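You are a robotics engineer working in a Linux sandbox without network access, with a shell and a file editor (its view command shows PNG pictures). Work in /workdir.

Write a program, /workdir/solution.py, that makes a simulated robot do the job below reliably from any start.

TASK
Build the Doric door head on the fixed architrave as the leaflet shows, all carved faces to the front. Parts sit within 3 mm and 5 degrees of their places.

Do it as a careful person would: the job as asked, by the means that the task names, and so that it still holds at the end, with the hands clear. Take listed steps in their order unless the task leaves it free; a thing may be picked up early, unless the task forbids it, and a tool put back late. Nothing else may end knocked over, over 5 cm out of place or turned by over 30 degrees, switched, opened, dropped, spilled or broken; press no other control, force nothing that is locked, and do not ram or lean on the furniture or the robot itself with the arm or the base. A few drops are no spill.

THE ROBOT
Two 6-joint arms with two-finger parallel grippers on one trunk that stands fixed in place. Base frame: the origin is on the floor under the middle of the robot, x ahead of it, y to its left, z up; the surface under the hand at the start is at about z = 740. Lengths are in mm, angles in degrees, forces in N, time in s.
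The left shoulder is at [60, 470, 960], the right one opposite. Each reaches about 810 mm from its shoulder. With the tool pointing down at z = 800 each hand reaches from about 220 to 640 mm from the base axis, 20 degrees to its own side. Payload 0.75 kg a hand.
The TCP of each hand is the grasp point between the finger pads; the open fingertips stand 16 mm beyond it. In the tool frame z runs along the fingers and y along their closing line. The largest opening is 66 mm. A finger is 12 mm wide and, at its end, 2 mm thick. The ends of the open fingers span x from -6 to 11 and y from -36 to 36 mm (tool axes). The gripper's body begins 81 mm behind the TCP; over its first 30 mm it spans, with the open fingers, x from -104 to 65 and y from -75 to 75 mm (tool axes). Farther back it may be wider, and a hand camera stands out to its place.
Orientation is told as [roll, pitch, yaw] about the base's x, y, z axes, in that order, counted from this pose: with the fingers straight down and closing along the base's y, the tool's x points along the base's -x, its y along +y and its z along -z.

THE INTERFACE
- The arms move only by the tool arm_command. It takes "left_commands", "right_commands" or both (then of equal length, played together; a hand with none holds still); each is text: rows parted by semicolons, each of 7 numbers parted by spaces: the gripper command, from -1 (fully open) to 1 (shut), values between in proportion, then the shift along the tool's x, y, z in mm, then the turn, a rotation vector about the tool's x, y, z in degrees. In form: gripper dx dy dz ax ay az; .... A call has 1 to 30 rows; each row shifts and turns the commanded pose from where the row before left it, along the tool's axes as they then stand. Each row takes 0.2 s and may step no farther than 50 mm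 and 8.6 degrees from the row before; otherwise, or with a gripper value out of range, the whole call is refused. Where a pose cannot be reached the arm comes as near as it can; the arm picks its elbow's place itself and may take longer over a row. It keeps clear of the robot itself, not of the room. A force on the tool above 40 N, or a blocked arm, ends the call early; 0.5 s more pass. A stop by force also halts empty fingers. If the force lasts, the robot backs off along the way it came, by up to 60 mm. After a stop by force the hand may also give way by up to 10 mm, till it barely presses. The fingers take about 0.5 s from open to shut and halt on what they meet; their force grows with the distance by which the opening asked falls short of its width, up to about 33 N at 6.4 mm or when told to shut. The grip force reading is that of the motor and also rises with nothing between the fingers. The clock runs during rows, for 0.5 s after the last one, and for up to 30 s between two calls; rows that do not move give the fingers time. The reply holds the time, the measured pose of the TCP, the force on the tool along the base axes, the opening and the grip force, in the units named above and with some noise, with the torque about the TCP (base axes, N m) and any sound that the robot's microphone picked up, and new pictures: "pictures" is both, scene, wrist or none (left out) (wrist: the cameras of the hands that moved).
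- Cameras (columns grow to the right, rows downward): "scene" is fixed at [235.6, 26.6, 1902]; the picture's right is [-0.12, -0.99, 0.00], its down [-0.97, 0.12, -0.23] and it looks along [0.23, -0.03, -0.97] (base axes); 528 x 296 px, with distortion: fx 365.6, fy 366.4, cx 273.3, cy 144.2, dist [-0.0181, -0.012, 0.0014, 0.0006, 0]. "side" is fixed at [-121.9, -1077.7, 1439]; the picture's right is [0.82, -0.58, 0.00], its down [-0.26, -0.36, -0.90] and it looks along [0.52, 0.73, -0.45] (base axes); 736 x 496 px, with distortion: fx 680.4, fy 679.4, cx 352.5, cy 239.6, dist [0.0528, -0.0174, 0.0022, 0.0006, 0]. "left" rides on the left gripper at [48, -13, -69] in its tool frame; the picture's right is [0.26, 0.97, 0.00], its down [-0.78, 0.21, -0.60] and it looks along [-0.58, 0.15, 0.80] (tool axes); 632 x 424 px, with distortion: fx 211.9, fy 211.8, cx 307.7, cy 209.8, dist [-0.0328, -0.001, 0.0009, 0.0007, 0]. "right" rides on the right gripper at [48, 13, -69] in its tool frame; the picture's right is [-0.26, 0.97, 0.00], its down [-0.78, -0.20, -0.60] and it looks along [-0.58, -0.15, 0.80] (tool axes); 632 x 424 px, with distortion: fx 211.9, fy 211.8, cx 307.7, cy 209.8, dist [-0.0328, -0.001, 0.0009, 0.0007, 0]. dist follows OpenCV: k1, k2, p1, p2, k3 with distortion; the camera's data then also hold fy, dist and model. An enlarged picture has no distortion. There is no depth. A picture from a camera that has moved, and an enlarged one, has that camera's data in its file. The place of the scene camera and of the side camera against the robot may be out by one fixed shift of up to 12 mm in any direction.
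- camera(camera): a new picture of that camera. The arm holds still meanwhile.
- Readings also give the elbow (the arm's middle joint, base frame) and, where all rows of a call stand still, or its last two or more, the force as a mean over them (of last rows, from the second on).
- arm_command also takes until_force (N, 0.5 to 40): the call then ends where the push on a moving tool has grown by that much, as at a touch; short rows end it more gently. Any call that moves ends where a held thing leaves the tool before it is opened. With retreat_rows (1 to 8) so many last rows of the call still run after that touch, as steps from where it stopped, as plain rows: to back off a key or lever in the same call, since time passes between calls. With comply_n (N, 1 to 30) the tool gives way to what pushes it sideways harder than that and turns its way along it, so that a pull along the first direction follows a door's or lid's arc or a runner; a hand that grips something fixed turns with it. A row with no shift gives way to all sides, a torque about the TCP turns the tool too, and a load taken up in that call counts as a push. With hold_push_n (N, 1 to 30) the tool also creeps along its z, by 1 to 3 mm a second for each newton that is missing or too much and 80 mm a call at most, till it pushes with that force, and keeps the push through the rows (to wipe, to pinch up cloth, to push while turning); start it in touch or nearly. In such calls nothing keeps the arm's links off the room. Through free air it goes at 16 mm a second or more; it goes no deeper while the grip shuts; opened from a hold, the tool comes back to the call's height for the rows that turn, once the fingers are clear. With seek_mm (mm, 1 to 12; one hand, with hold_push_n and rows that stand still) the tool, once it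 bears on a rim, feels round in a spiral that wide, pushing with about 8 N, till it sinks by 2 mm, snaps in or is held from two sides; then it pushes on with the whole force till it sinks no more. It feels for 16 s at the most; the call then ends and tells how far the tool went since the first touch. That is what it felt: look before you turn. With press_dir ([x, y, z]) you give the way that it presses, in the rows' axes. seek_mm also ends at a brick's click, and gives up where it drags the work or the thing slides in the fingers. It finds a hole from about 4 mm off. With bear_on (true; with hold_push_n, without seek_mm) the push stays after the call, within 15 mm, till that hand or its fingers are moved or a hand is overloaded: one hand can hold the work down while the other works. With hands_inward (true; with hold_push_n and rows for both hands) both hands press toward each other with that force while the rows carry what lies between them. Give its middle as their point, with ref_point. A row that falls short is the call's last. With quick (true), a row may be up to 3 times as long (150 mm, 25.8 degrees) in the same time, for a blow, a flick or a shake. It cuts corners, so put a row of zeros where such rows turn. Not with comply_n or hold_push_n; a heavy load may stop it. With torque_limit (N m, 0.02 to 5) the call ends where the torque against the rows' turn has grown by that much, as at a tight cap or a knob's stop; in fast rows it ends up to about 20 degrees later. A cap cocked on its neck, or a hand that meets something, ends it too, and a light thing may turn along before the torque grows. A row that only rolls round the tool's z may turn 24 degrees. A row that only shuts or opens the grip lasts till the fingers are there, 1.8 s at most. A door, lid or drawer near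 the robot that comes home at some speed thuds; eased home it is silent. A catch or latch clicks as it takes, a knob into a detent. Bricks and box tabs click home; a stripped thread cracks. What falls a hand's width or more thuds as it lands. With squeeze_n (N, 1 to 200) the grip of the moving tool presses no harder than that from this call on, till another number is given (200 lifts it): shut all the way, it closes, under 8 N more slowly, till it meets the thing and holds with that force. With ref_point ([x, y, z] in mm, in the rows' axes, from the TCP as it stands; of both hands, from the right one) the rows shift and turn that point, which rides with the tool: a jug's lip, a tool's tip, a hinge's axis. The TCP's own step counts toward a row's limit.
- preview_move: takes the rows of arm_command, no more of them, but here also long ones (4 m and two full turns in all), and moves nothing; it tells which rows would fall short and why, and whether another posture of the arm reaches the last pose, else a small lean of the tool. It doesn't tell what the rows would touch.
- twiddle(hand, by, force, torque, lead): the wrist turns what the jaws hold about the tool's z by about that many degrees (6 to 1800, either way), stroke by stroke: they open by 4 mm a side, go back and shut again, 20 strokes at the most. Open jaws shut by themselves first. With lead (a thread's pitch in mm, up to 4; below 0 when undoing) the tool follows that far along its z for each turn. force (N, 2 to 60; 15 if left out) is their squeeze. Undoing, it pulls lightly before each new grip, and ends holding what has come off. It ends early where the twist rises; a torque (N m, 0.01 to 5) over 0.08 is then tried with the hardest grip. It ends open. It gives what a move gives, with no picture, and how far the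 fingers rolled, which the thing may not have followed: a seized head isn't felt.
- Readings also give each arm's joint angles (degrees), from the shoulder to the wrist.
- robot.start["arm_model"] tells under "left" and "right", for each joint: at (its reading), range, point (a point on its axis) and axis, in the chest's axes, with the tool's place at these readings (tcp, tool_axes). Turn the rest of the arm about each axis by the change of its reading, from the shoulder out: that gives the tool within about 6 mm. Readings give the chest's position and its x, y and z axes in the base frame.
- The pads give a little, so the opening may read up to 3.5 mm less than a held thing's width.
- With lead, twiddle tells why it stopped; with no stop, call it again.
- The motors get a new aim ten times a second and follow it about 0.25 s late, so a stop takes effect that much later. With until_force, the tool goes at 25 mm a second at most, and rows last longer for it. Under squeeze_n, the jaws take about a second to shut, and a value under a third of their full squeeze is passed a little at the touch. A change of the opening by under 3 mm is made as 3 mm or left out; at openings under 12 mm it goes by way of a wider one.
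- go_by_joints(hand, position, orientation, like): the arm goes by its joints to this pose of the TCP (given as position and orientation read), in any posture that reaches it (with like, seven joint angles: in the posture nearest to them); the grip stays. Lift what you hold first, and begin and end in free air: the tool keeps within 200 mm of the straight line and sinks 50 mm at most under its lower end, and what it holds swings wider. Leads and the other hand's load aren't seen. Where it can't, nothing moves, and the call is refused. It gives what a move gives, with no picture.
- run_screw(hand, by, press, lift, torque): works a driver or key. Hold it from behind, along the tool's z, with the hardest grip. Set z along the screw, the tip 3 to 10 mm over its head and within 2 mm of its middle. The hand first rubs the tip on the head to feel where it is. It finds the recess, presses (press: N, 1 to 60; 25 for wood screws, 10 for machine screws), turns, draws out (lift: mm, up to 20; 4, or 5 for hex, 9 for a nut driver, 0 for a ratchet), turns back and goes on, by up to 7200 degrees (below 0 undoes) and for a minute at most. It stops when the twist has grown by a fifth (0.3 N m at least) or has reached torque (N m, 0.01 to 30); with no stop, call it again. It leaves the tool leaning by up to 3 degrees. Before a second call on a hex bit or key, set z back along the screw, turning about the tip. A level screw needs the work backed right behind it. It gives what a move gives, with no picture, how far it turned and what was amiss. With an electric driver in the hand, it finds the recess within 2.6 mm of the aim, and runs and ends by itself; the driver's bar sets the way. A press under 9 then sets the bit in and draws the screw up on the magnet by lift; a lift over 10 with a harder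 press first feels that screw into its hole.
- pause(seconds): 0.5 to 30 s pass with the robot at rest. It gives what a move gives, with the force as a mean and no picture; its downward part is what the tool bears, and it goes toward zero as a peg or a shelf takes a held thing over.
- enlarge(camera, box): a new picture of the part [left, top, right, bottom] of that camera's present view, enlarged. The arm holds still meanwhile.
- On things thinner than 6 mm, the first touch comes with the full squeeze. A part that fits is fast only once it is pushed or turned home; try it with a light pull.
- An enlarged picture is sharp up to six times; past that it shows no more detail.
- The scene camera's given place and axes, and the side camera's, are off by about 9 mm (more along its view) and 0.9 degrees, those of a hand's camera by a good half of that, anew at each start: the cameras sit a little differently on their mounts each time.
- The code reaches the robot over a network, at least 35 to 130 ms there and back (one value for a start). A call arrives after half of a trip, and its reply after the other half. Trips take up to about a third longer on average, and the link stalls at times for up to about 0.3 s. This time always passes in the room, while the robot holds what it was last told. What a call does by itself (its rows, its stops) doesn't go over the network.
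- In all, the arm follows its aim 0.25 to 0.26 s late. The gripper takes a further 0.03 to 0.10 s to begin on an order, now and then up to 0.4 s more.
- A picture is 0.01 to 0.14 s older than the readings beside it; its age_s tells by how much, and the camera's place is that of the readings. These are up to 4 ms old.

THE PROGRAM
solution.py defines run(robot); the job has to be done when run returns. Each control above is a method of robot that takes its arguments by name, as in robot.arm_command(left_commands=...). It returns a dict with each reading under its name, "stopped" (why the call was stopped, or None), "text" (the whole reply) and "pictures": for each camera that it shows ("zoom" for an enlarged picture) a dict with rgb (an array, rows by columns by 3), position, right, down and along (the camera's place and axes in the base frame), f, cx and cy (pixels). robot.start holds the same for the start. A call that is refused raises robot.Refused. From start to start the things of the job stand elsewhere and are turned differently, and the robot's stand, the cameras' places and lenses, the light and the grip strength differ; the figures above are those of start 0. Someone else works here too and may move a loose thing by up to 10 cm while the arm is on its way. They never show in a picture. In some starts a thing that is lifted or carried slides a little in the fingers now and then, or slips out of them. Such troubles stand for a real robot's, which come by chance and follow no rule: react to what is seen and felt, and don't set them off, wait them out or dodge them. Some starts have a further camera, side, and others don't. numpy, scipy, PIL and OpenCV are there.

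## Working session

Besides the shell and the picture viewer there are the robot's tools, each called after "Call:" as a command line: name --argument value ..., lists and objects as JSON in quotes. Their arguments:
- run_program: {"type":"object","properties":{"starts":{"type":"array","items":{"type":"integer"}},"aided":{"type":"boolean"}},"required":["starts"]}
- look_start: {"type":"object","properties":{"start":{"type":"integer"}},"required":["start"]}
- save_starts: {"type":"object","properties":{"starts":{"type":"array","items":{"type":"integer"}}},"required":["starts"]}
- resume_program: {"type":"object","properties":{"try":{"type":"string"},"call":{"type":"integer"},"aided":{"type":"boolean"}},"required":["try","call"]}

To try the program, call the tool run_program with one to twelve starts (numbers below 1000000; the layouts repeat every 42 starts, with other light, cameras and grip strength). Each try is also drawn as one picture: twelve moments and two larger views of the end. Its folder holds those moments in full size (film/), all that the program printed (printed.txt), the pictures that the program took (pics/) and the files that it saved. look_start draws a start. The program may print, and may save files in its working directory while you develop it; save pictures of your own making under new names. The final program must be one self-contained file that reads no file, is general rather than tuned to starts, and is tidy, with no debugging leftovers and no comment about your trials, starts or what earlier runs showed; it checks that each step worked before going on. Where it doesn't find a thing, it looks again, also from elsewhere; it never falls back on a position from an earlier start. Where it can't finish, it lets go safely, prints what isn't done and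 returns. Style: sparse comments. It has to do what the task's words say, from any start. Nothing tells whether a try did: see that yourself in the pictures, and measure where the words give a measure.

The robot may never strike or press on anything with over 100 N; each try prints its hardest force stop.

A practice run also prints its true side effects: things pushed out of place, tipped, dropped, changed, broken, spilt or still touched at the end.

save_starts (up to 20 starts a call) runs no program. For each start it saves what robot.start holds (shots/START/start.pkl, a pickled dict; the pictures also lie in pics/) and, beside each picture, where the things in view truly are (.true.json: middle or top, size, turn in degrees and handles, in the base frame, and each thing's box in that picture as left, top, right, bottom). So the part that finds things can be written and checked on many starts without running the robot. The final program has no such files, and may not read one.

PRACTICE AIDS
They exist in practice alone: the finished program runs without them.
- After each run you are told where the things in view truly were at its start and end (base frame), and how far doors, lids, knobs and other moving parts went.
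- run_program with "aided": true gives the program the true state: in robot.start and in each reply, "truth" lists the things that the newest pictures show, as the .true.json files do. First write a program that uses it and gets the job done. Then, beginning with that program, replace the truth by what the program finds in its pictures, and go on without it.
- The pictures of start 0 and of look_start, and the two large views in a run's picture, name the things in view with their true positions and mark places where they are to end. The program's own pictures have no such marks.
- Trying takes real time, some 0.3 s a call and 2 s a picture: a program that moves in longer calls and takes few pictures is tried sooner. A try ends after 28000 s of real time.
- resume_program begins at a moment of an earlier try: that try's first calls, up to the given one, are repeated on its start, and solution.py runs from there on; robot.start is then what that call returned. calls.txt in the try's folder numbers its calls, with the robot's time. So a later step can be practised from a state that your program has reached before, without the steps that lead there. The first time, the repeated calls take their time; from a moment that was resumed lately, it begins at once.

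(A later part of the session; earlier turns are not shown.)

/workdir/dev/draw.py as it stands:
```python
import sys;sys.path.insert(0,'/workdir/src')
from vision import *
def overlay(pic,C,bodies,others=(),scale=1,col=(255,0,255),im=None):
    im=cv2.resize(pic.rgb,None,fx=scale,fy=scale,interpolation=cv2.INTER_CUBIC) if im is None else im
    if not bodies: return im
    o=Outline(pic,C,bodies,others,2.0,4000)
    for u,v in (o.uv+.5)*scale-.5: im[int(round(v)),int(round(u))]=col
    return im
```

```bash
cd /workdir; ls; wc -l src/*; git status 2>/dev/null | head; diff -r v/src_068 src | head -400
```

```text
dev
mont.py
ortho.py
pics
runs
shots
solution.py
src
start0
tops
v
      0 src/__pycache__
    196 src/arms.py
    148 src/geometry.py
    410 src/handling.py
      5 src/header.txt
    446 src/job.py
      7 src/notes.py
    179 src/overhead.py
    257 src/planning.py
    215 src/shapes.py
    234 src/vision.py
    295 src/world.py
   2392 total
Binary files v/src_068/__pycache__/handling.cpython-313.pyc and src/__pycache__/handling.cpython-313.pyc differ
Binary files v/src_068/__pycache__/job.cpython-313.pyc and src/__pycache__/job.cpython-313.pyc differ
Binary files v/src_068/__pycache__/planning.cpython-313.pyc and src/__pycache__/planning.cpython-313.pyc differ
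Binary files v/src_068/__pycache__/vision.cpython-313.pyc and src/__pycache__/vision.cpython-313.pyc differ
diff -r v/src_068/handling.py src/handling.py
10a11,15
> def trails(arms):
>     """Whether a board hangs from one hand by its end."""
>     return len(arms) == 1 and norm(arms[0].held.middle - arms[0].tool()[:3, 3]) > 110
> 
> 
236,237c241,248
<         """Lowers what the hands hold as it hangs, at the spot near by where it gets lowest."""
<         P, obstacles = np.vstack([apply(arm.tool(), self.load_points(arm)) for arm in arms]), self.obstacles(arms)
---
>         """Lowers what the hands hold as it hangs, at the spot near by where it gets lowest; a trailing board turns about its low end."""
>         body, obstacles, way = arms[0].held, self.obstacles(arms), -UP
>         P = np.vstack([apply(arm.tool(), self.load_points(arm)) for arm in arms])
>         if trails(arms):
>             tool = arms[0].tool()
>             slope = unit(tool[:3, 3] - body.middle)
>             way = way + unit(slope * (1, 1, 0)) * np.tan(np.arcsin(slope[2]) / 2)
>             P = np.vstack([apply(tool, hand_points(arms[0].gap)), P[norm(P - apply(tool, PAD)) < 40]])
240c251
<             return next(h for h in range(0, 999, 3) if obstacles.clearance(P + shift - h * UP) < 8 or P[:, 2].min() - h < TABLE_Z + 2)
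---
>             return next(h for h in range(0, 999, 3) if obstacles.clearance(P + shift + h * way) < 8 or P[:, 2].min() - h < TABLE_Z + 2)
243c254,255
<         for step in (shift, -depth(shift) * UP):
---
>         note('ANYHOW', body.kind, body.middle, way, shift, depth(shift))  #D
>         for step in (shift, depth(shift) * way):
245a258
>         self.remove(body)
diff -r v/src_068/job.py src/job.py
8c8
<     REGRASP, PATIENCE = 7.0, 24
---
>     REGRASP, PATIENCE = 7.0, 36
169a170,203
>     def roll(self, band):
>         """Sets a toppled band down on an edge, past its balance, so that it falls a quarter turn nearer to upright."""
>         obstacles = self.obstacles(self.both, band)
> 
>         def costs_at(T, taking=False):
>             return np.array([TOPPLED.costs(arm, band.moved(T), obstacles, 40, taking=taking, beneath=True) for arm in self.both])
> 
>         start, plans = costs_at(band.T, True), []
>         leans = (rx(-123), rx(123)) if band.lie[2, 2] < -0.5 else [rot(0.4 * rotvec(band.lie))]
>         for lean, spot, yaw in product(leans, lattice(range(260, 501, 40), range(-280, 281, 40), [TABLE_Z]), range(0, 360, 30)):
>             room = obstacles.clearance(apply(laid(band.shape, rz(yaw), spot), band.shape.P[::20]))
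>             if room > 20:
>                 T = laid(band.shape, rz(yaw) @ lean, spot)
>                 plans.append((start + costs_at(T) + 60 / room + sum(apart(T, band.T)) / 100, T))
>         costs, T = min(plans, key=lambda p: p[0].min(), default=(start + np.inf, None))
>         note('STAND UP', start.min(), len(plans), costs.min(), T if T is None else T[:3, 3], T if T is None else T[:3, 0])  #D
>         if np.isinf(costs.min()):
>             if self.clear_round([band], 120):
>                 return
>             raise Setback('the band cannot be stood up')
>         side, g = np.unravel_index(costs.argmin(), costs.shape)
>         arm = self.both[side]
>         if self.pick(band, TOPPLED, {arm: g}):
>             self.lift_clear([arm])
>             self.check_holds([arm])
>             self.carry([arm], raised(T, 22))
>             for height, step in ((6, 12), (-2, 3)):
>                 self.glide({arm: raised(T, height) @ inv(arm.hold)}, step)
>             arm.held, arm.bias = None, np.zeros(6)
>             self.remove(band)
>             self.grip({arm: arm.release})
>             self.glide({arm: arm.tool() @ at(z=-50)}, 6)
>             self.take_stock()
> 
172a207,208
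>         if kind == 'band' and body.lie[2, 2] < 0.5:
>             return self.roll(body)
223c259
<         ways = [([body.lie], (0,))] if body.kind in BOARDS else [([body.lie], (0,)), (RESTS[:1], SWINGS), (RESTS, SWINGS)]
---
>         ways = [(RESTS[:4], (0,))] if body.kind in BOARDS else [([body.lie], (0,)), (RESTS[:1], SWINGS), (RESTS, SWINGS)]
233c269,271
<         raise Setback('there is no place for the %s' % body.kind)
---
>         if not trails(arms):
>             raise Setback('there is no place for the %s' % body.kind)
>         self.put_down_anyhow(arms)
307,308c345,347
<                 leans = [laid(body.shape, flat[:3, :3] @ ry(a) @ rx(b), np.r_[body.middle[:2], TABLE_Z])
<                          for a, b in product(range(-24, 25, 2), range(-40, 41, 10))]
---
>                 turns = [rot(a * np.cross(UP, flat[:3, 0])) @ flat[:3, :3] @ rx(b) for a, b in product(range(-24, 25, 2), range(-40, 41, 10))]
>                 turns += [flat[:3, :3] @ rz(a) @ rx(b) for a, b in product((0, 180), range(0, 360, 10)) if body.kind == 'band']
>                 leans = [laid(body.shape, R, np.r_[body.middle[:2], TABLE_Z]) for R in turns]
diff -r v/src_068/planning.py src/planning.py
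102,103c102,103
<     def costs(self, arm, body, obstacles, lift=0.0, least=1.1, taking=False):
<         """How awkward each grasp is for a part that is also to be held `lift` mm higher."""
---
>     def costs(self, arm, body, obstacles, lift=0.0, least=1.1, taking=False, beneath=False):
>         """How awkward each grasp is for a part that is also to be held `lift` mm higher; `beneath` lets a finger under it."""
107c107
<         if taking and (body.T[2, 2] < 0.9 or body.perched):
---
>         if taking and not beneath and (body.T[2, 2] < 0.9 or body.perched):
115c115
<             around = obstacles.plus([body])
---
>             around = obstacles if beneath else obstacles.plus([body])
182a183,184
> TOPPLED = Grasps(*(pinches(2, BAND_H, [(x, y, 18)], (x / 20) ** 2, TILTS[4:-4] + turn) for x in (-42, 0, 42) for y, turn in ((-10, 0), (10, 180))),
>                  *(pinches(1, 42, [(x, 0, 9)], (x / 20) ** 2, TILTS[4:-4:2] + 180, 9, tips=(-20, 0, 20)) for x in (-30, 0, 30)))wc: src/__pycache__: Is a directory
```

```bash
cd /workdir; cat /tmp/su.py; echo ------; cat /tmp/su2.py; echo -----; cat dev/drv.sh; echo ----; cat dev/build.py; echo ----; cat dev/harness.py
```

```text
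import sys;sys.path.insert(0,'/workdir/dev')
from harness import *
class R: start=R0.start;n=0
for st in ('082_start121/state536','082_start121/state627','077_start142/state309'):
    J=restore('/workdir/runs/%s.pkl'%st,R)
    notes.LOG['f']=sys.stdout
    band=J.parts('band')[0]
    def pick(b,G,ch): print('pick',b.kind,[(a.name,(b.T@G.taking[g])[:3,2]) for a,g in ch.items()]);return False
    J.pick=pick
    t=time.time();J.roll(band);print(time.time()-t)
------
import sys;sys.path.insert(0,'/workdir/dev')
from harness import *
class R: start=R0.start;n=0
J=restore('/workdir/runs/082_start121/state627.pkl',R)
band=J.parts('band')[0];obstacles=J.obstacles(J.both,band);none=Obstacles([])
print([(b.kind,b.middle[:2].round()) for b in J.loose(*COUNTS)])
start=np.array([TOPPLED.costs(arm,band,obstacles,40,taking=True,beneath=True) for arm in J.both])
for s,g in np.argwhere(np.isfinite(start)): print(s,g,start[s,g].round(1),TOPPLED.T[g][:3,2].round(2),TOPPLED.T[g][:3,3].round())
for lean, spot, yaw in product((rx(-123), rx(123)), lattice(range(260, 501, 40), range(-280, 281, 40), [TABLE_Z]), range(0, 360, 30)):
    room = obstacles.clearance(apply(laid(band.shape, rz(yaw), spot), band.shape.P[::20]))
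    if room > 20:
        T = laid(band.shape, rz(yaw) @ lean, spot)
        c=np.array([TOPPLED.costs(arm,band.moved(T),obstacles,40,beneath=True) for arm in J.both])
        if np.isfinite(c).any(): print(rotvec(lean)[0].round(),spot[:2],yaw,np.isfinite(c).sum(1),c.min(1).round(1))
print('=====')
for a in (-123,123,-126,126):
  T=laid(band.shape,rz(90)@rx(a),vec(380,-120,TABLE_Z))
  for g in (260,266,272,278,284):
    P=apply(T@TOPPLED.T[g],TOPPLED.points[g]);i=P[:,2].argmin()
    print(a,g,(P[i,2]-TABLE_Z).round(1),TOPPLED.points[g][i],TOPPLED.opening[g],TOPPLED.costs(J.both[1],band.moved(T),none,40,beneath=True)[g])
-----
#!/bin/bash
# writes a dev driver; argument: extra arguments of drive
printf "import sys;sys.path.insert(0,'/workdir/dev')\nfrom harness import *\ndef run(robot): drive(robot$1)\n" > /workdir/solution.py
----
import re
out,imports=[],[]
for m in 'geometry shapes vision arms overhead planning world handling job'.split():
    lines=[]
    for l in open('/workdir/src/%s.py'%m).read().split('\n'):
        if l.endswith('#D') or re.match(r'from \w+ import \*',l): continue
        if m!='geometry' and re.match(r'(from|import) ',l): imports.append(l);continue
        lines.append(l)
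    out.append('\n'.join(lines).strip('\n'))
s='\n\n\n'.join(out)+'\n'
s=s.replace('from scipy.spatial import','\n'.join(imports+['from scipy.spatial import']),1)
s=re.sub(r'(from scipy.*\n)+',lambda m:''.join(sorted(m.group(0).splitlines(True))),s,1)
s=open('/workdir/src/header.txt').read()+s
open('/workdir/solution.py','w').write(s);compile(s,'solution.py','exec');print(s.count('\n'),'lines')
assert 'note(' not in s.replace('denote','') and 'keep(' not in s
----
import sys,os,time,traceback;sys.path.insert(0,'/workdir/dev')
from spy import *
import notes
from job import *
from draw import overlay
class Stop(Exception): pass
def start(robot,spy=True,base=0,until=None,limit=99):
    r=Spy(robot) if spy else robot;notes.LOG['f']=open('log.txt','w');n=[0];f=open('seen.pkl','wb')
    def keep(tag,pics,C=None,bodies=None,extra=None):
        if tag=='state':
            save(pics,r,base)
            if until and until(pics): raise Stop
            return
        if tag=='setback':
            note('SETBACK',r.n+base,str(pics).replace('a move was stopped: stopped ','')[:110]);n[0]+=1
            if not isinstance(pics,Setback): note(traceback.format_exc())
            if n[0]>=limit: raise Stop
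            return
        if tag=='survey': cv2.imwrite('survey%d.jpg'%r.n,overlay(pics,C,bodies)[...,::-1]);return
        d=dict(tag=tag,n=r.n,k=len(pics),C=C,bodies=[(b.kind,b.T.copy(),b.seat) for b in bodies])
        if tag=='look': d.update(arm=extra.name,tool=extra.tool(),gap=extra.gap,q=extra.q,x=extra.x,held=bodies.index(extra.held) if extra.held else None);notes.note('   #',r.n)
        pickle.dump(d,f);f.flush()
    notes.LOG['keep']=keep
    return r
def save(J,r,base=0):
    J.robot=None;s=J.__dict__.pop('sight',None);pickle.dump(J,open('state%d.pkl'%(r.n+base),'wb'));J.robot=r;J.sight=s;note('SAVED',r.n+base,'t',r.t,'real',r.real,'cpu',time.process_time())
def restore(path,r):
    J=pickle.load(open(path,'rb'));J.robot=r
    for b in J.bodies: b.shape=SHAPES[b.kind];b.__dict__.setdefault('doubtful',False)
    if 'eye' not in J.__dict__:
        first=pickle.load(open(os.path.dirname(path)+'/calls.pkl','rb'))[2]
        if 'scene' in first['pictures']: J.eye=vec(*first['pictures']['scene']['position'])
    for k,v in Job(R0).__dict__.items(): J.__dict__.setdefault(k,v)
    for a in J.both: a.calibrated=True
    return J
class R0: start=pickle.load(open('/workdir/shots/0/start.pkl','rb'))
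def drive(robot,state=None,limit=14,until=None,before=None):
    base=int(state.split('state')[-1][:-4]) if state else 0;r=start(robot,True,base,until,limit)
    J=restore('/workdir/runs/'+state,r) if state else Job(r)
    try:
        if before: before(J)
        J.work();J.finish();note('DONE',J.undone())
    except Stop: note('DONE stopped')
    except Exception: note(traceback.format_exc())
    save(J,r,base)
def dropper(p,seed=0,kinds=None,lo=0.1):
    "practice only: lets carried parts fall, to exercise the recovery"
    def before(J):
        import random
        R=random.Random(seed+int(abs(J.robot.start['left_position'][0])*10));cls=type(J);carry=cls.carry;follow=cls.follow;S={}
        def my_carry(self,arms,T):
            S['on']=arms if R.random()<p and (not kinds or arms[0].held.kind in kinds) else None
            try: return carry(self,arms,T)
            finally: S['on']=None
        def my_follow(self,paths,rest=1,learn=1.0):
            arms=S.get('on')
            if not arms or rest!=2 or arms[0] not in paths: return follow(self,paths,rest,learn)
            S['on']=None;n=len(paths[arms[0]]);k=max(1,int(R.uniform(lo,1.05)*n));arm=R.choice(arms)
            follow(self,{a:P[:k] for a,P in paths.items()},0)
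            body=arm.held;note('DROPPED',body.kind,body.middle,k,n)
            held={a:a.held for a in self.both}
            for a in self.both: a.held=None
            self.grip({arm:66},3);self.grip({arm:0},1)
            for a in self.both: a.held=held[a]
            raise Setback('test drop')
        cls.carry=my_carry;cls.follow=my_follow
    return before

def stock(J):
    try: J.take_stock()
    except Setback as e: note('SETBACK',e); J.take_stock()
def front(J):
    out=[]
    for arm in J.both:
        spot=apply(J.seat_pose('corona'),vec(-170*arm.side,-29,12));J.watch(arm,spot);J.look(arm,spot+lattice((0,),(-60,60),(-45,45)))
        (w,z),C=J.sight
        out.append(cv2.resize(np.ascontiguousarray(z.rgb[::-1,::-1,::-1]),(760,510)))
    cv2.imwrite('front.png',np.hstack(out));raise Stop
def graft(J):
    "takes over another try's moment: readings anew, then a survey"
    J.read(J.robot.start)
    for a in J.both: a.known_aim=False;a.aim=a.q+a.sag(a.q);a.held=None;a.parked=True;a.opening=a.gap
    stock(J)
def toppler(*signs,seed=0):
    "practice only: lays the band on its side somewhere, then lets the job stand it up; several times"
    def before(J):
        import random
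        R=random.Random(seed)
        for k,sign in enumerate(signs):
            band=J.parts('band')[0];obstacles=J.obstacles(J.both,band);G=GRASPS['band']
            start=J.costs_at(band,band.T,obstacles);plans=[]
            for spot,yaw in product(lattice(range(260,501,30),range(-300,301,40),[TABLE_Z]),range(0,360,30)):
                T=laid(band.shape,rz(yaw)@rx(sign*59),spot)
                if obstacles.clearance(apply(T,band.shape.P[::20]))>20:
                    c=start+[G.costs(arm,band.moved(T),obstacles,40,beneath=True) for arm in J.both]
                    if c.min()<20: plans.append((c,T))
            if not plans: note('NO TOPPLE',sign);continue
            c,T=R.choice(sorted(plans,key=lambda p:p[0].min())[:6]);side,g=np.unravel_index(c.argmin(),c.shape);arm=J.both[side]
            note('TOPPLE',sign,len(plans),T[:3,3],T[:3,0])
            J.pick(band,G,{arm:g});J.lift_clear([arm]);J.check_holds([arm]);J.carry([arm],raised(T,15));J.glide({arm:raised(T,-1)@inv(arm.hold)},3)
            arm.held=None;J.remove(band);J.grip({arm:52});J.glide({arm:arm.tool()@at(z=-50)},6);stock(J)
            if k<len(signs)-1:
                for _ in range(8):
                    b=J.parts('band')
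                    if b and not any(x.doubtful for x in J.bodies) and b[0].T[2,2]>0.9: break
                    try: J.step()
                    except Setback as e: note('SETBACK',e);stock(J)
    return before
def one_hand_drops(*plan,force=False):
    "practice only: one of two hands lets go at the given (share of the way, side)"
    def before(J):
        todo=list(plan);cls=type(J);carry=cls.carry;follow=cls.follow;S={};cls.PATIENCE=80
        def my_carry(self,arms,T):
            S['on']=arms if len(arms)==2 and todo and T[2,3]>830 else None
            try: return carry(self,arms,T)
            finally: S['on']=None
        def my_follow(self,paths,rest=1,learn=1.0):
            arms=S.get('on')
            if not arms or rest!=2: return follow(self,paths,rest,learn)
            S['on']=None;share,side=todo.pop(0);n=len(paths[arms[0]]);k=max(1,int(share*n));arm=self.both[side]
            follow(self,{a:P[:k] for a,P in paths.items()},0)
            body=arm.held;note('DROPPED',body.kind,body.middle,k,n,arm.name)
            held={a:a.held for a in self.both}
            for a in self.both: a.held=None
            self.grip({arm:66},3);self.grip({arm:0},1)
            for a in self.both: a.held=held[a]
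            raise Setback('test drop')
        cls.carry=my_carry;cls.follow=my_follow
    return before
```

```bash
cd /workdir; cat src/planning.py | sed -n 60,257p
```

```text
                dx, dy, dz = flat[i, 0] - x, flat[i, 1] - y, flat[i, 2] - top
                d = np.array([np.abs(c * dx + s * dy) - a, np.abs(c * dy - s * dx) - b, dz])
                best[i] = np.minimum(best[i], np.sqrt((np.maximum(d, 0) ** 2).sum(0)) + np.minimum(d.max(0), 0))
        return best.reshape(P.shape[:-1]).min(-1)


# ---------------------------------------------------------------- grasps

def pinches(axis, width, centres, risk, angles, play=6.0, skews=(0,), tips=(0,), backs=(0,)):
    """Grasps that close along an axis of a part, with the pads at the centres, turned about that axis by the angles.

    With `skews` and `tips` the fingers come askew by so many degrees, and turn or tip the standing part as they shut;
    `backs` make the grip shallower by so many mm.
    """
    e, start = np.eye(3)[axis], -UP if axis < 2 else vec(0, 1, 0)
    rows = []
    for centre, angle, flip, skew, tip, back in product(centres, angles, (1, -1), skews, tips, backs):
        z = rot(angle * e) @ start
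        T = pose(np.array([np.cross(flip * e, z), flip * e, z]).T, centre - back * z) @ at(*-PAD)
        taking = nudge(T, vec(0, 0, 0, tip, 0, skew), vec(*centre))
        rows.append((T, taking, width, min(width + 2 * play, Arm.OPEN), risk + abs(skew) / 20 + abs(tip) / 12 + back / 3))
    return rows


class Grasps:
    """Tool poses in a part's frame when holding and when taking it, with width, opening to come with, and risk."""

    def __init__(self, *groups):
        self.T, self.taking, self.width, self.opening, self.risk = (np.array(c, float) for c in zip(*sum(groups, [])))
        self.points = np.array([np.vstack([hand_points(opening), hand_points(width)[:2 * len(FINGER)]])
                                for opening, width in zip(self.opening, self.width)], 'f4')

    def distrust(self, g):
        P = apply(self.taking, PALM[::25])
        self.risk += 1.5 * np.exp(-(norm(P - P[g]).mean(1) / 30) ** 2)

    def blindness(self, shape):
        """The risk that comes of the camera's standing too steeply over the part to see its foot."""
        eye = apply(self.T, LENS[None])[:, 0]
        beside = np.maximum(eye - shape.hi, shape.lo - eye)[:, :2].max(1)
        return np.maximum(28 - np.arctan2(beside, eye[:, 2]) / RAD, 0) / 3

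    def costs(self, arm, body, obstacles, lift=0.0, least=1.1, taking=False, beneath=False):
        """How awkward each grasp is for a part that is also to be held `lift` mm higher; `beneath` lets a finger under it."""
        tools = body.T @ (self.taking if taking else self.T)
        q = np.array([arm.joints(raised(tools, h)) for h in (0, lift)])
        usable = arm.chain.allows(q).all(0) & (tools[:, 2, 2] < -0.2)
        if taking and not beneath and (body.T[2, 2] < 0.9 or body.perched):
            usable &= (self.taking == self.T).all((1, 2))
        i = np.flatnonzero(usable)
        P = apply(tools[i].astype('f4'), self.points[i])
        above = P[..., 2].min(1, initial=np.inf) > TABLE_Z + least + 0.7
        i, P, cost = i[above], P[above], np.full(len(tools), np.inf)
        if len(i):
            q, (blades, palm, shut) = q[:, i], np.split(P, [2 * len(FINGER), -2 * len(FINGER)], 1)
            around = obstacles if beneath else obstacles.plus([body])
            room = np.min([around.clearance(blades, 10), 0.6 * around.clearance(palm, 16), obstacles.clearance(shut, 10) + 1], 0)
            strain = (np.maximum(55 - q[..., 2].min(0), 0) / 12) ** 2 + np.maximum(25 - q[..., 4].min(0), 0) / 6
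            strain += np.maximum(np.abs(q[0, :, 5]) - 110, 0) / 60 + np.maximum(np.abs(q[0, :, 3]) - 90, 0) / 30
            cost[i] = np.where(room > least, self.risk[i] + strain + 1.5 * (1 + tools[i, 2, 2]) + 5 / np.maximum(room, 1), np.inf)
        return cost


def swung(deg):
    return pose(ry(deg), PAD) @ at(*-PAD)


def held_as(arm, swings=(0,)):
    """The present grasp, as it would be with the part swung about the pads by so many degrees."""
    tools = [inv(arm.hold) @ swung(swing) for swing in swings]
    return Grasps([(T, T, arm.gap, arm.release, abs(swing)) for T, swing in zip(tools, swings)])


def shoves(body, heading):
    """Poses of the shut fingers behind a part that is to be pushed along the y axis turned by the heading."""
    frame = inv(body.T) @ pose(rz(heading), body.middle)
    _, rear, foot = apply(inv(frame), body.shape.corners).min(0)
    rows = pinches(1, 0, [(0, rear - gap, foot + 14) for gap in (9, 20)], 0, TILTS[::3], 0, tips=(-20, 0, 20, 40))
    return Grasps([(frame @ T, frame @ T, 0, 0, 0) for _, T, *_ in rows])


def presses(x, y, z):
    """Poses of the shut fingers with their lowest edge 4 mm over a spot on a part."""
    rows = []
    for heading, tilt, roll in product((-30, 0, 30), range(0, 61, 10), range(0, 360, 90)):
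        R = rz(heading) @ rx(tilt) @ rz(roll) @ DOWN
        P = hand_points(0) @ R.T
        T = pose(R, vec(x, y, z + 4) - P[P[:, 2] < P[:, 2].min() + 0.5].mean(0))
        rows.append((T, T, 0, 0, abs(heading) / 60))
    return Grasps(rows)


ROUND, TILTS = np.arange(0, 360, 10), np.arange(-60, 61, 5)
SWINGS, DROPS = (0, -12, 12, -24, 24, -36, 36, -48, 48), (0, 8, 20)
GRASPS = dict(
    triglyph=Grasps(pinches(0, 52, [(0, -7, 53), (0, 7, 53)], 0.3, ROUND), pinches(0, 52, [(0, 0, 33)], 0.6, ROUND),
                    pinches(1, 40, [(0, 0, 53), (0, 0, 33)], 0.3, ROUND), pinches(1, 40, [(-15, 0, 53), (15, 0, 53)], 0.6, TILTS)),
    panel=Grasps(pinches(1, 33, [(0, 0.6, 50)], 0.9, np.arange(-75, 76, 5)),
                 pinches(1, 33, [(x, 0.6, 42) for x in (-8, 0, 8)], 0.4, np.arange(-75, 76, 5)),
                 pinches(1, 33, [(0, 0.6, 32.5)], 0.6, ROUND),
                 pinches(1, 28.1, [(x, 3.05, 57.5) for x in (-23, 23)], 1.2, np.arange(-75, 76, 5), 8),
                 pinches(1, 33, [(0, 0.6, 42)], 1.0, (-60, -50, -40, -30, 30, 40, 50, 60), 16, (-45, -35, -25, -15, 15, 25, 35, 45)),
                 pinches(1, 33, [(0, 0.6, 45)], 1.0, range(-45, 46, 15), 16, (-20, 0, 20), (-30, -22, -14, 14, 22, 30)),
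                 pinches(0, 61.1, [(0, 15, 32.5), (0, 17.5, 32.5), (0, -14, 32.5), (0, -15.8, 32.5)], 5.0, ROUND)),
    dentil=Grasps(pinches(0, 28, [(0, -13, 15)], 0, range(-60, 26, 5), 5), pinches(0, 28, [(0, -14.5, 15.5)], 0, range(30, 66, 5), 5),
                  pinches(0, 28, [(0, -9, 11.5)], 0.7, ROUND, 5, backs=(0, 4)),
                  pinches(1, 27.7, [(0, -4.05, 15), (0, -4.05, 11.5)], 0.7, ROUND, 5, backs=(0, 4)),
                  pinches(2, 23, [(0, -7, 11.5), (0, -3, 11.5)], 0.7, ROUND, 5, backs=(0, 4)),
                  pinches(0, 28, [(0, -9, 14)], 2.5, TILTS[::2], 10, (-30, -15, 15, 30)),
                  pinches(1, 27.7, [(0, -4.05, 14)], 3.0, TILTS[::2], 10, (-30, -15, 15, 30))))
PRESSES = dict(triglyph=presses(0, 0, 78), panel=presses(0, 3, 65), dentil=presses(0, 1, 23))


def board_grasps(kind, width, z):
    """For one hand near the middle, and for two at the ends, where the cameras had best look past the ends."""
    half = SHAPES[kind].hi[0]
    GRASPS[kind] = Grasps(*(pinches(1, width, [(x, 0, z)], (x / 20) ** 2, TILTS) for x in range(-45, 46, 15)))
    ends = Grasps(pinches(1, width, [(s * (half - d), 0, z) for s in (-1, 1) for d in (20, 35, 50)], 0, TILTS))
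    ends.risk += np.maximum(half + 50 - np.abs(apply(ends.T, LENS[None])[:, 0, 0]), 0) / 15
    return ends


BOARDS = dict(band=board_grasps('band', 42, 26), corona=board_grasps('corona', 58, 13.5), crown=board_grasps('crown', 57.8, 20))
TOPPLED = Grasps(*(pinches(2, BAND_H, [(x, y, 18)], (x / 20) ** 2, TILTS[4:-4] + turn) for x in (-42, 0, 42) for y, turn in ((-10, 0), (10, 180))),
                 *(pinches(1, 42, [(x, 0, 9)], (x / 20) ** 2, TILTS[4:-4:2] + 180, 9, tips=(-20, 0, 20)) for x in (-30, 0, 30)))


# ---------------------------------------------------------------- paths

def ease(t):
    t = np.clip(t, 0, 1)
    return t * t * (3 - 2 * t)


def lifted(arm, T, by, reach=585):
    """The tool so much higher, and drawn in as far as the wrist's reach then demands."""
    wrist = T[:3, 3] - T[:3, 2] * Chain.HAND - apply(arm.base(), arm.chain.shoulder)
    out = np.sqrt(max(max(norm(wrist), reach) ** 2 - (wrist[2] + by) ** 2, 1))
    return at(*wrist[:2] * min(out / norm(wrist[:2]) - 1, 0), by) @ T


def stride(arm, elbow):
    """The longest step in mm; a stretched arm that carries a board turns speed into readings of force."""
    return np.clip(0.4 * (elbow - 40), 3, 22) if arm.held and arm.held.kind in BOARDS else 44


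STEPS = np.linspace(0, 1, 41)
ACROSS, ARCH = ease((STEPS - 0.12) / 0.76), ease(STEPS / 0.3) * ease((1 - STEPS) / 0.3)
HEIGHTS = (0, 15, 30, 50, 75, 100, 130, 165, 200)
BOWS = sorted(product(HEIGHTS, (0, 50, 110)), key=lambda b: b[0] + 1.5 * b[1])


def timed(arms, tools, P, obstacles, margin=1.0):
    """Joint paths through the tool poses, slow at both ends; None unless they are in reach and keep the points P clear."""
    q = np.array([arm.joints(T) for arm, T in zip(arms, tools)])
    jumps = np.abs(np.diff(q, axis=1)).max((0, 2))
    if jumps.max() > 25 or not arms[0].chain.allows(q[:, 4:-4], 8).all():
        return None
    room = np.minimum(obstacles.clearance(P), P[..., 2].min(1) - TABLE_Z)
    gone = [norm(P - P[i]).mean(1) for i in (0, -1)]
    need = np.minimum(20, np.minimum(room[0] + 0.15 * gone[0], room[-1] + 0.15 * gone[1]) - 2)
    if (room < np.minimum(need, margin * need)).any():
        return None
    elbow = q[:, 1:, 2].min(0)
    top_step, top_turn = stride(arms[0], elbow), np.clip(0.12 * (elbow - 25), 2.5, 10)
    pace = np.maximum(norm(np.diff(P, axis=0)).max(1) / np.minimum(10 + 0.3 * np.minimum(*gone)[1:], top_step),
                      np.maximum(jumps / 10, np.abs(np.diff(q[..., :3], axis=1)).max((0, 2)) / top_turn))
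    clock = np.r_[0, np.cumsum(pace + 1e-6)]
    ticks = np.linspace(0, clock[-1], int(clock[-1]) + 2)[1:]
    return {arm: list(np.array([np.interp(ticks, clock, joint) for joint in path.T]).T) for arm, path in zip(arms, q)}


def route(arm, start, end, obstacles, points, margin=1.0, bows=BOWS):
    """A joint path that bows up and back as little as it needs to keep the points (tool frame) clear; None if there is none."""
    by_joints = [arm.tool(start + k * (end - start)) for k in ACROSS]
    upright = [pose(blend(by_joints[0], by_joints[-1], k)[:3, :3], T[:3, 3]) for k, T in zip(ACROSS, by_joints)]
    heavy = arm.held and arm.held.kind in BOARDS
    ways = [upright] if heavy else [upright, by_joints] if arm.held else [by_joints]
    for (height, back), plain in product(bows, ways):
        tools = np.array([lifted(arm, at(-back * h) @ T, height * h, 550 if heavy else 585) for T, h in zip(plain, ARCH)])
        paths = timed([arm], [tools], apply(tools, points), obstacles, margin)
        if paths:
            return paths[arm]
    return None


def shared_route(arms, goal, obstacles):
    """The same for a board that both hands hold."""
    body = arms[0].held
    points = np.vstack([body.shape.P[::12]] + [apply(inv(arm.hold), hand_points(arm.gap)) for arm in arms])
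    starts = [arm.tool() @ arm.hold for arm in arms]
    lead = np.abs(goal[2, 3] - starts[0][2, 3]) * (ease(STEPS / 0.5) - ACROSS)[::1 if goal[2, 3] > starts[0][2, 3] else -1]
    for margin, height in product((1, 0.5), HEIGHTS):
        poses = [np.array([raised(blend(T, goal, k), h) for k, h in zip(ACROSS, lead + height * ARCH)]) for T in starts]
        paths = timed(arms, [T @ inv(arm.hold) for arm, T in zip(arms, poses)], apply(poses[0], points), obstacles, margin)
        if paths:
            return paths
    return None
```

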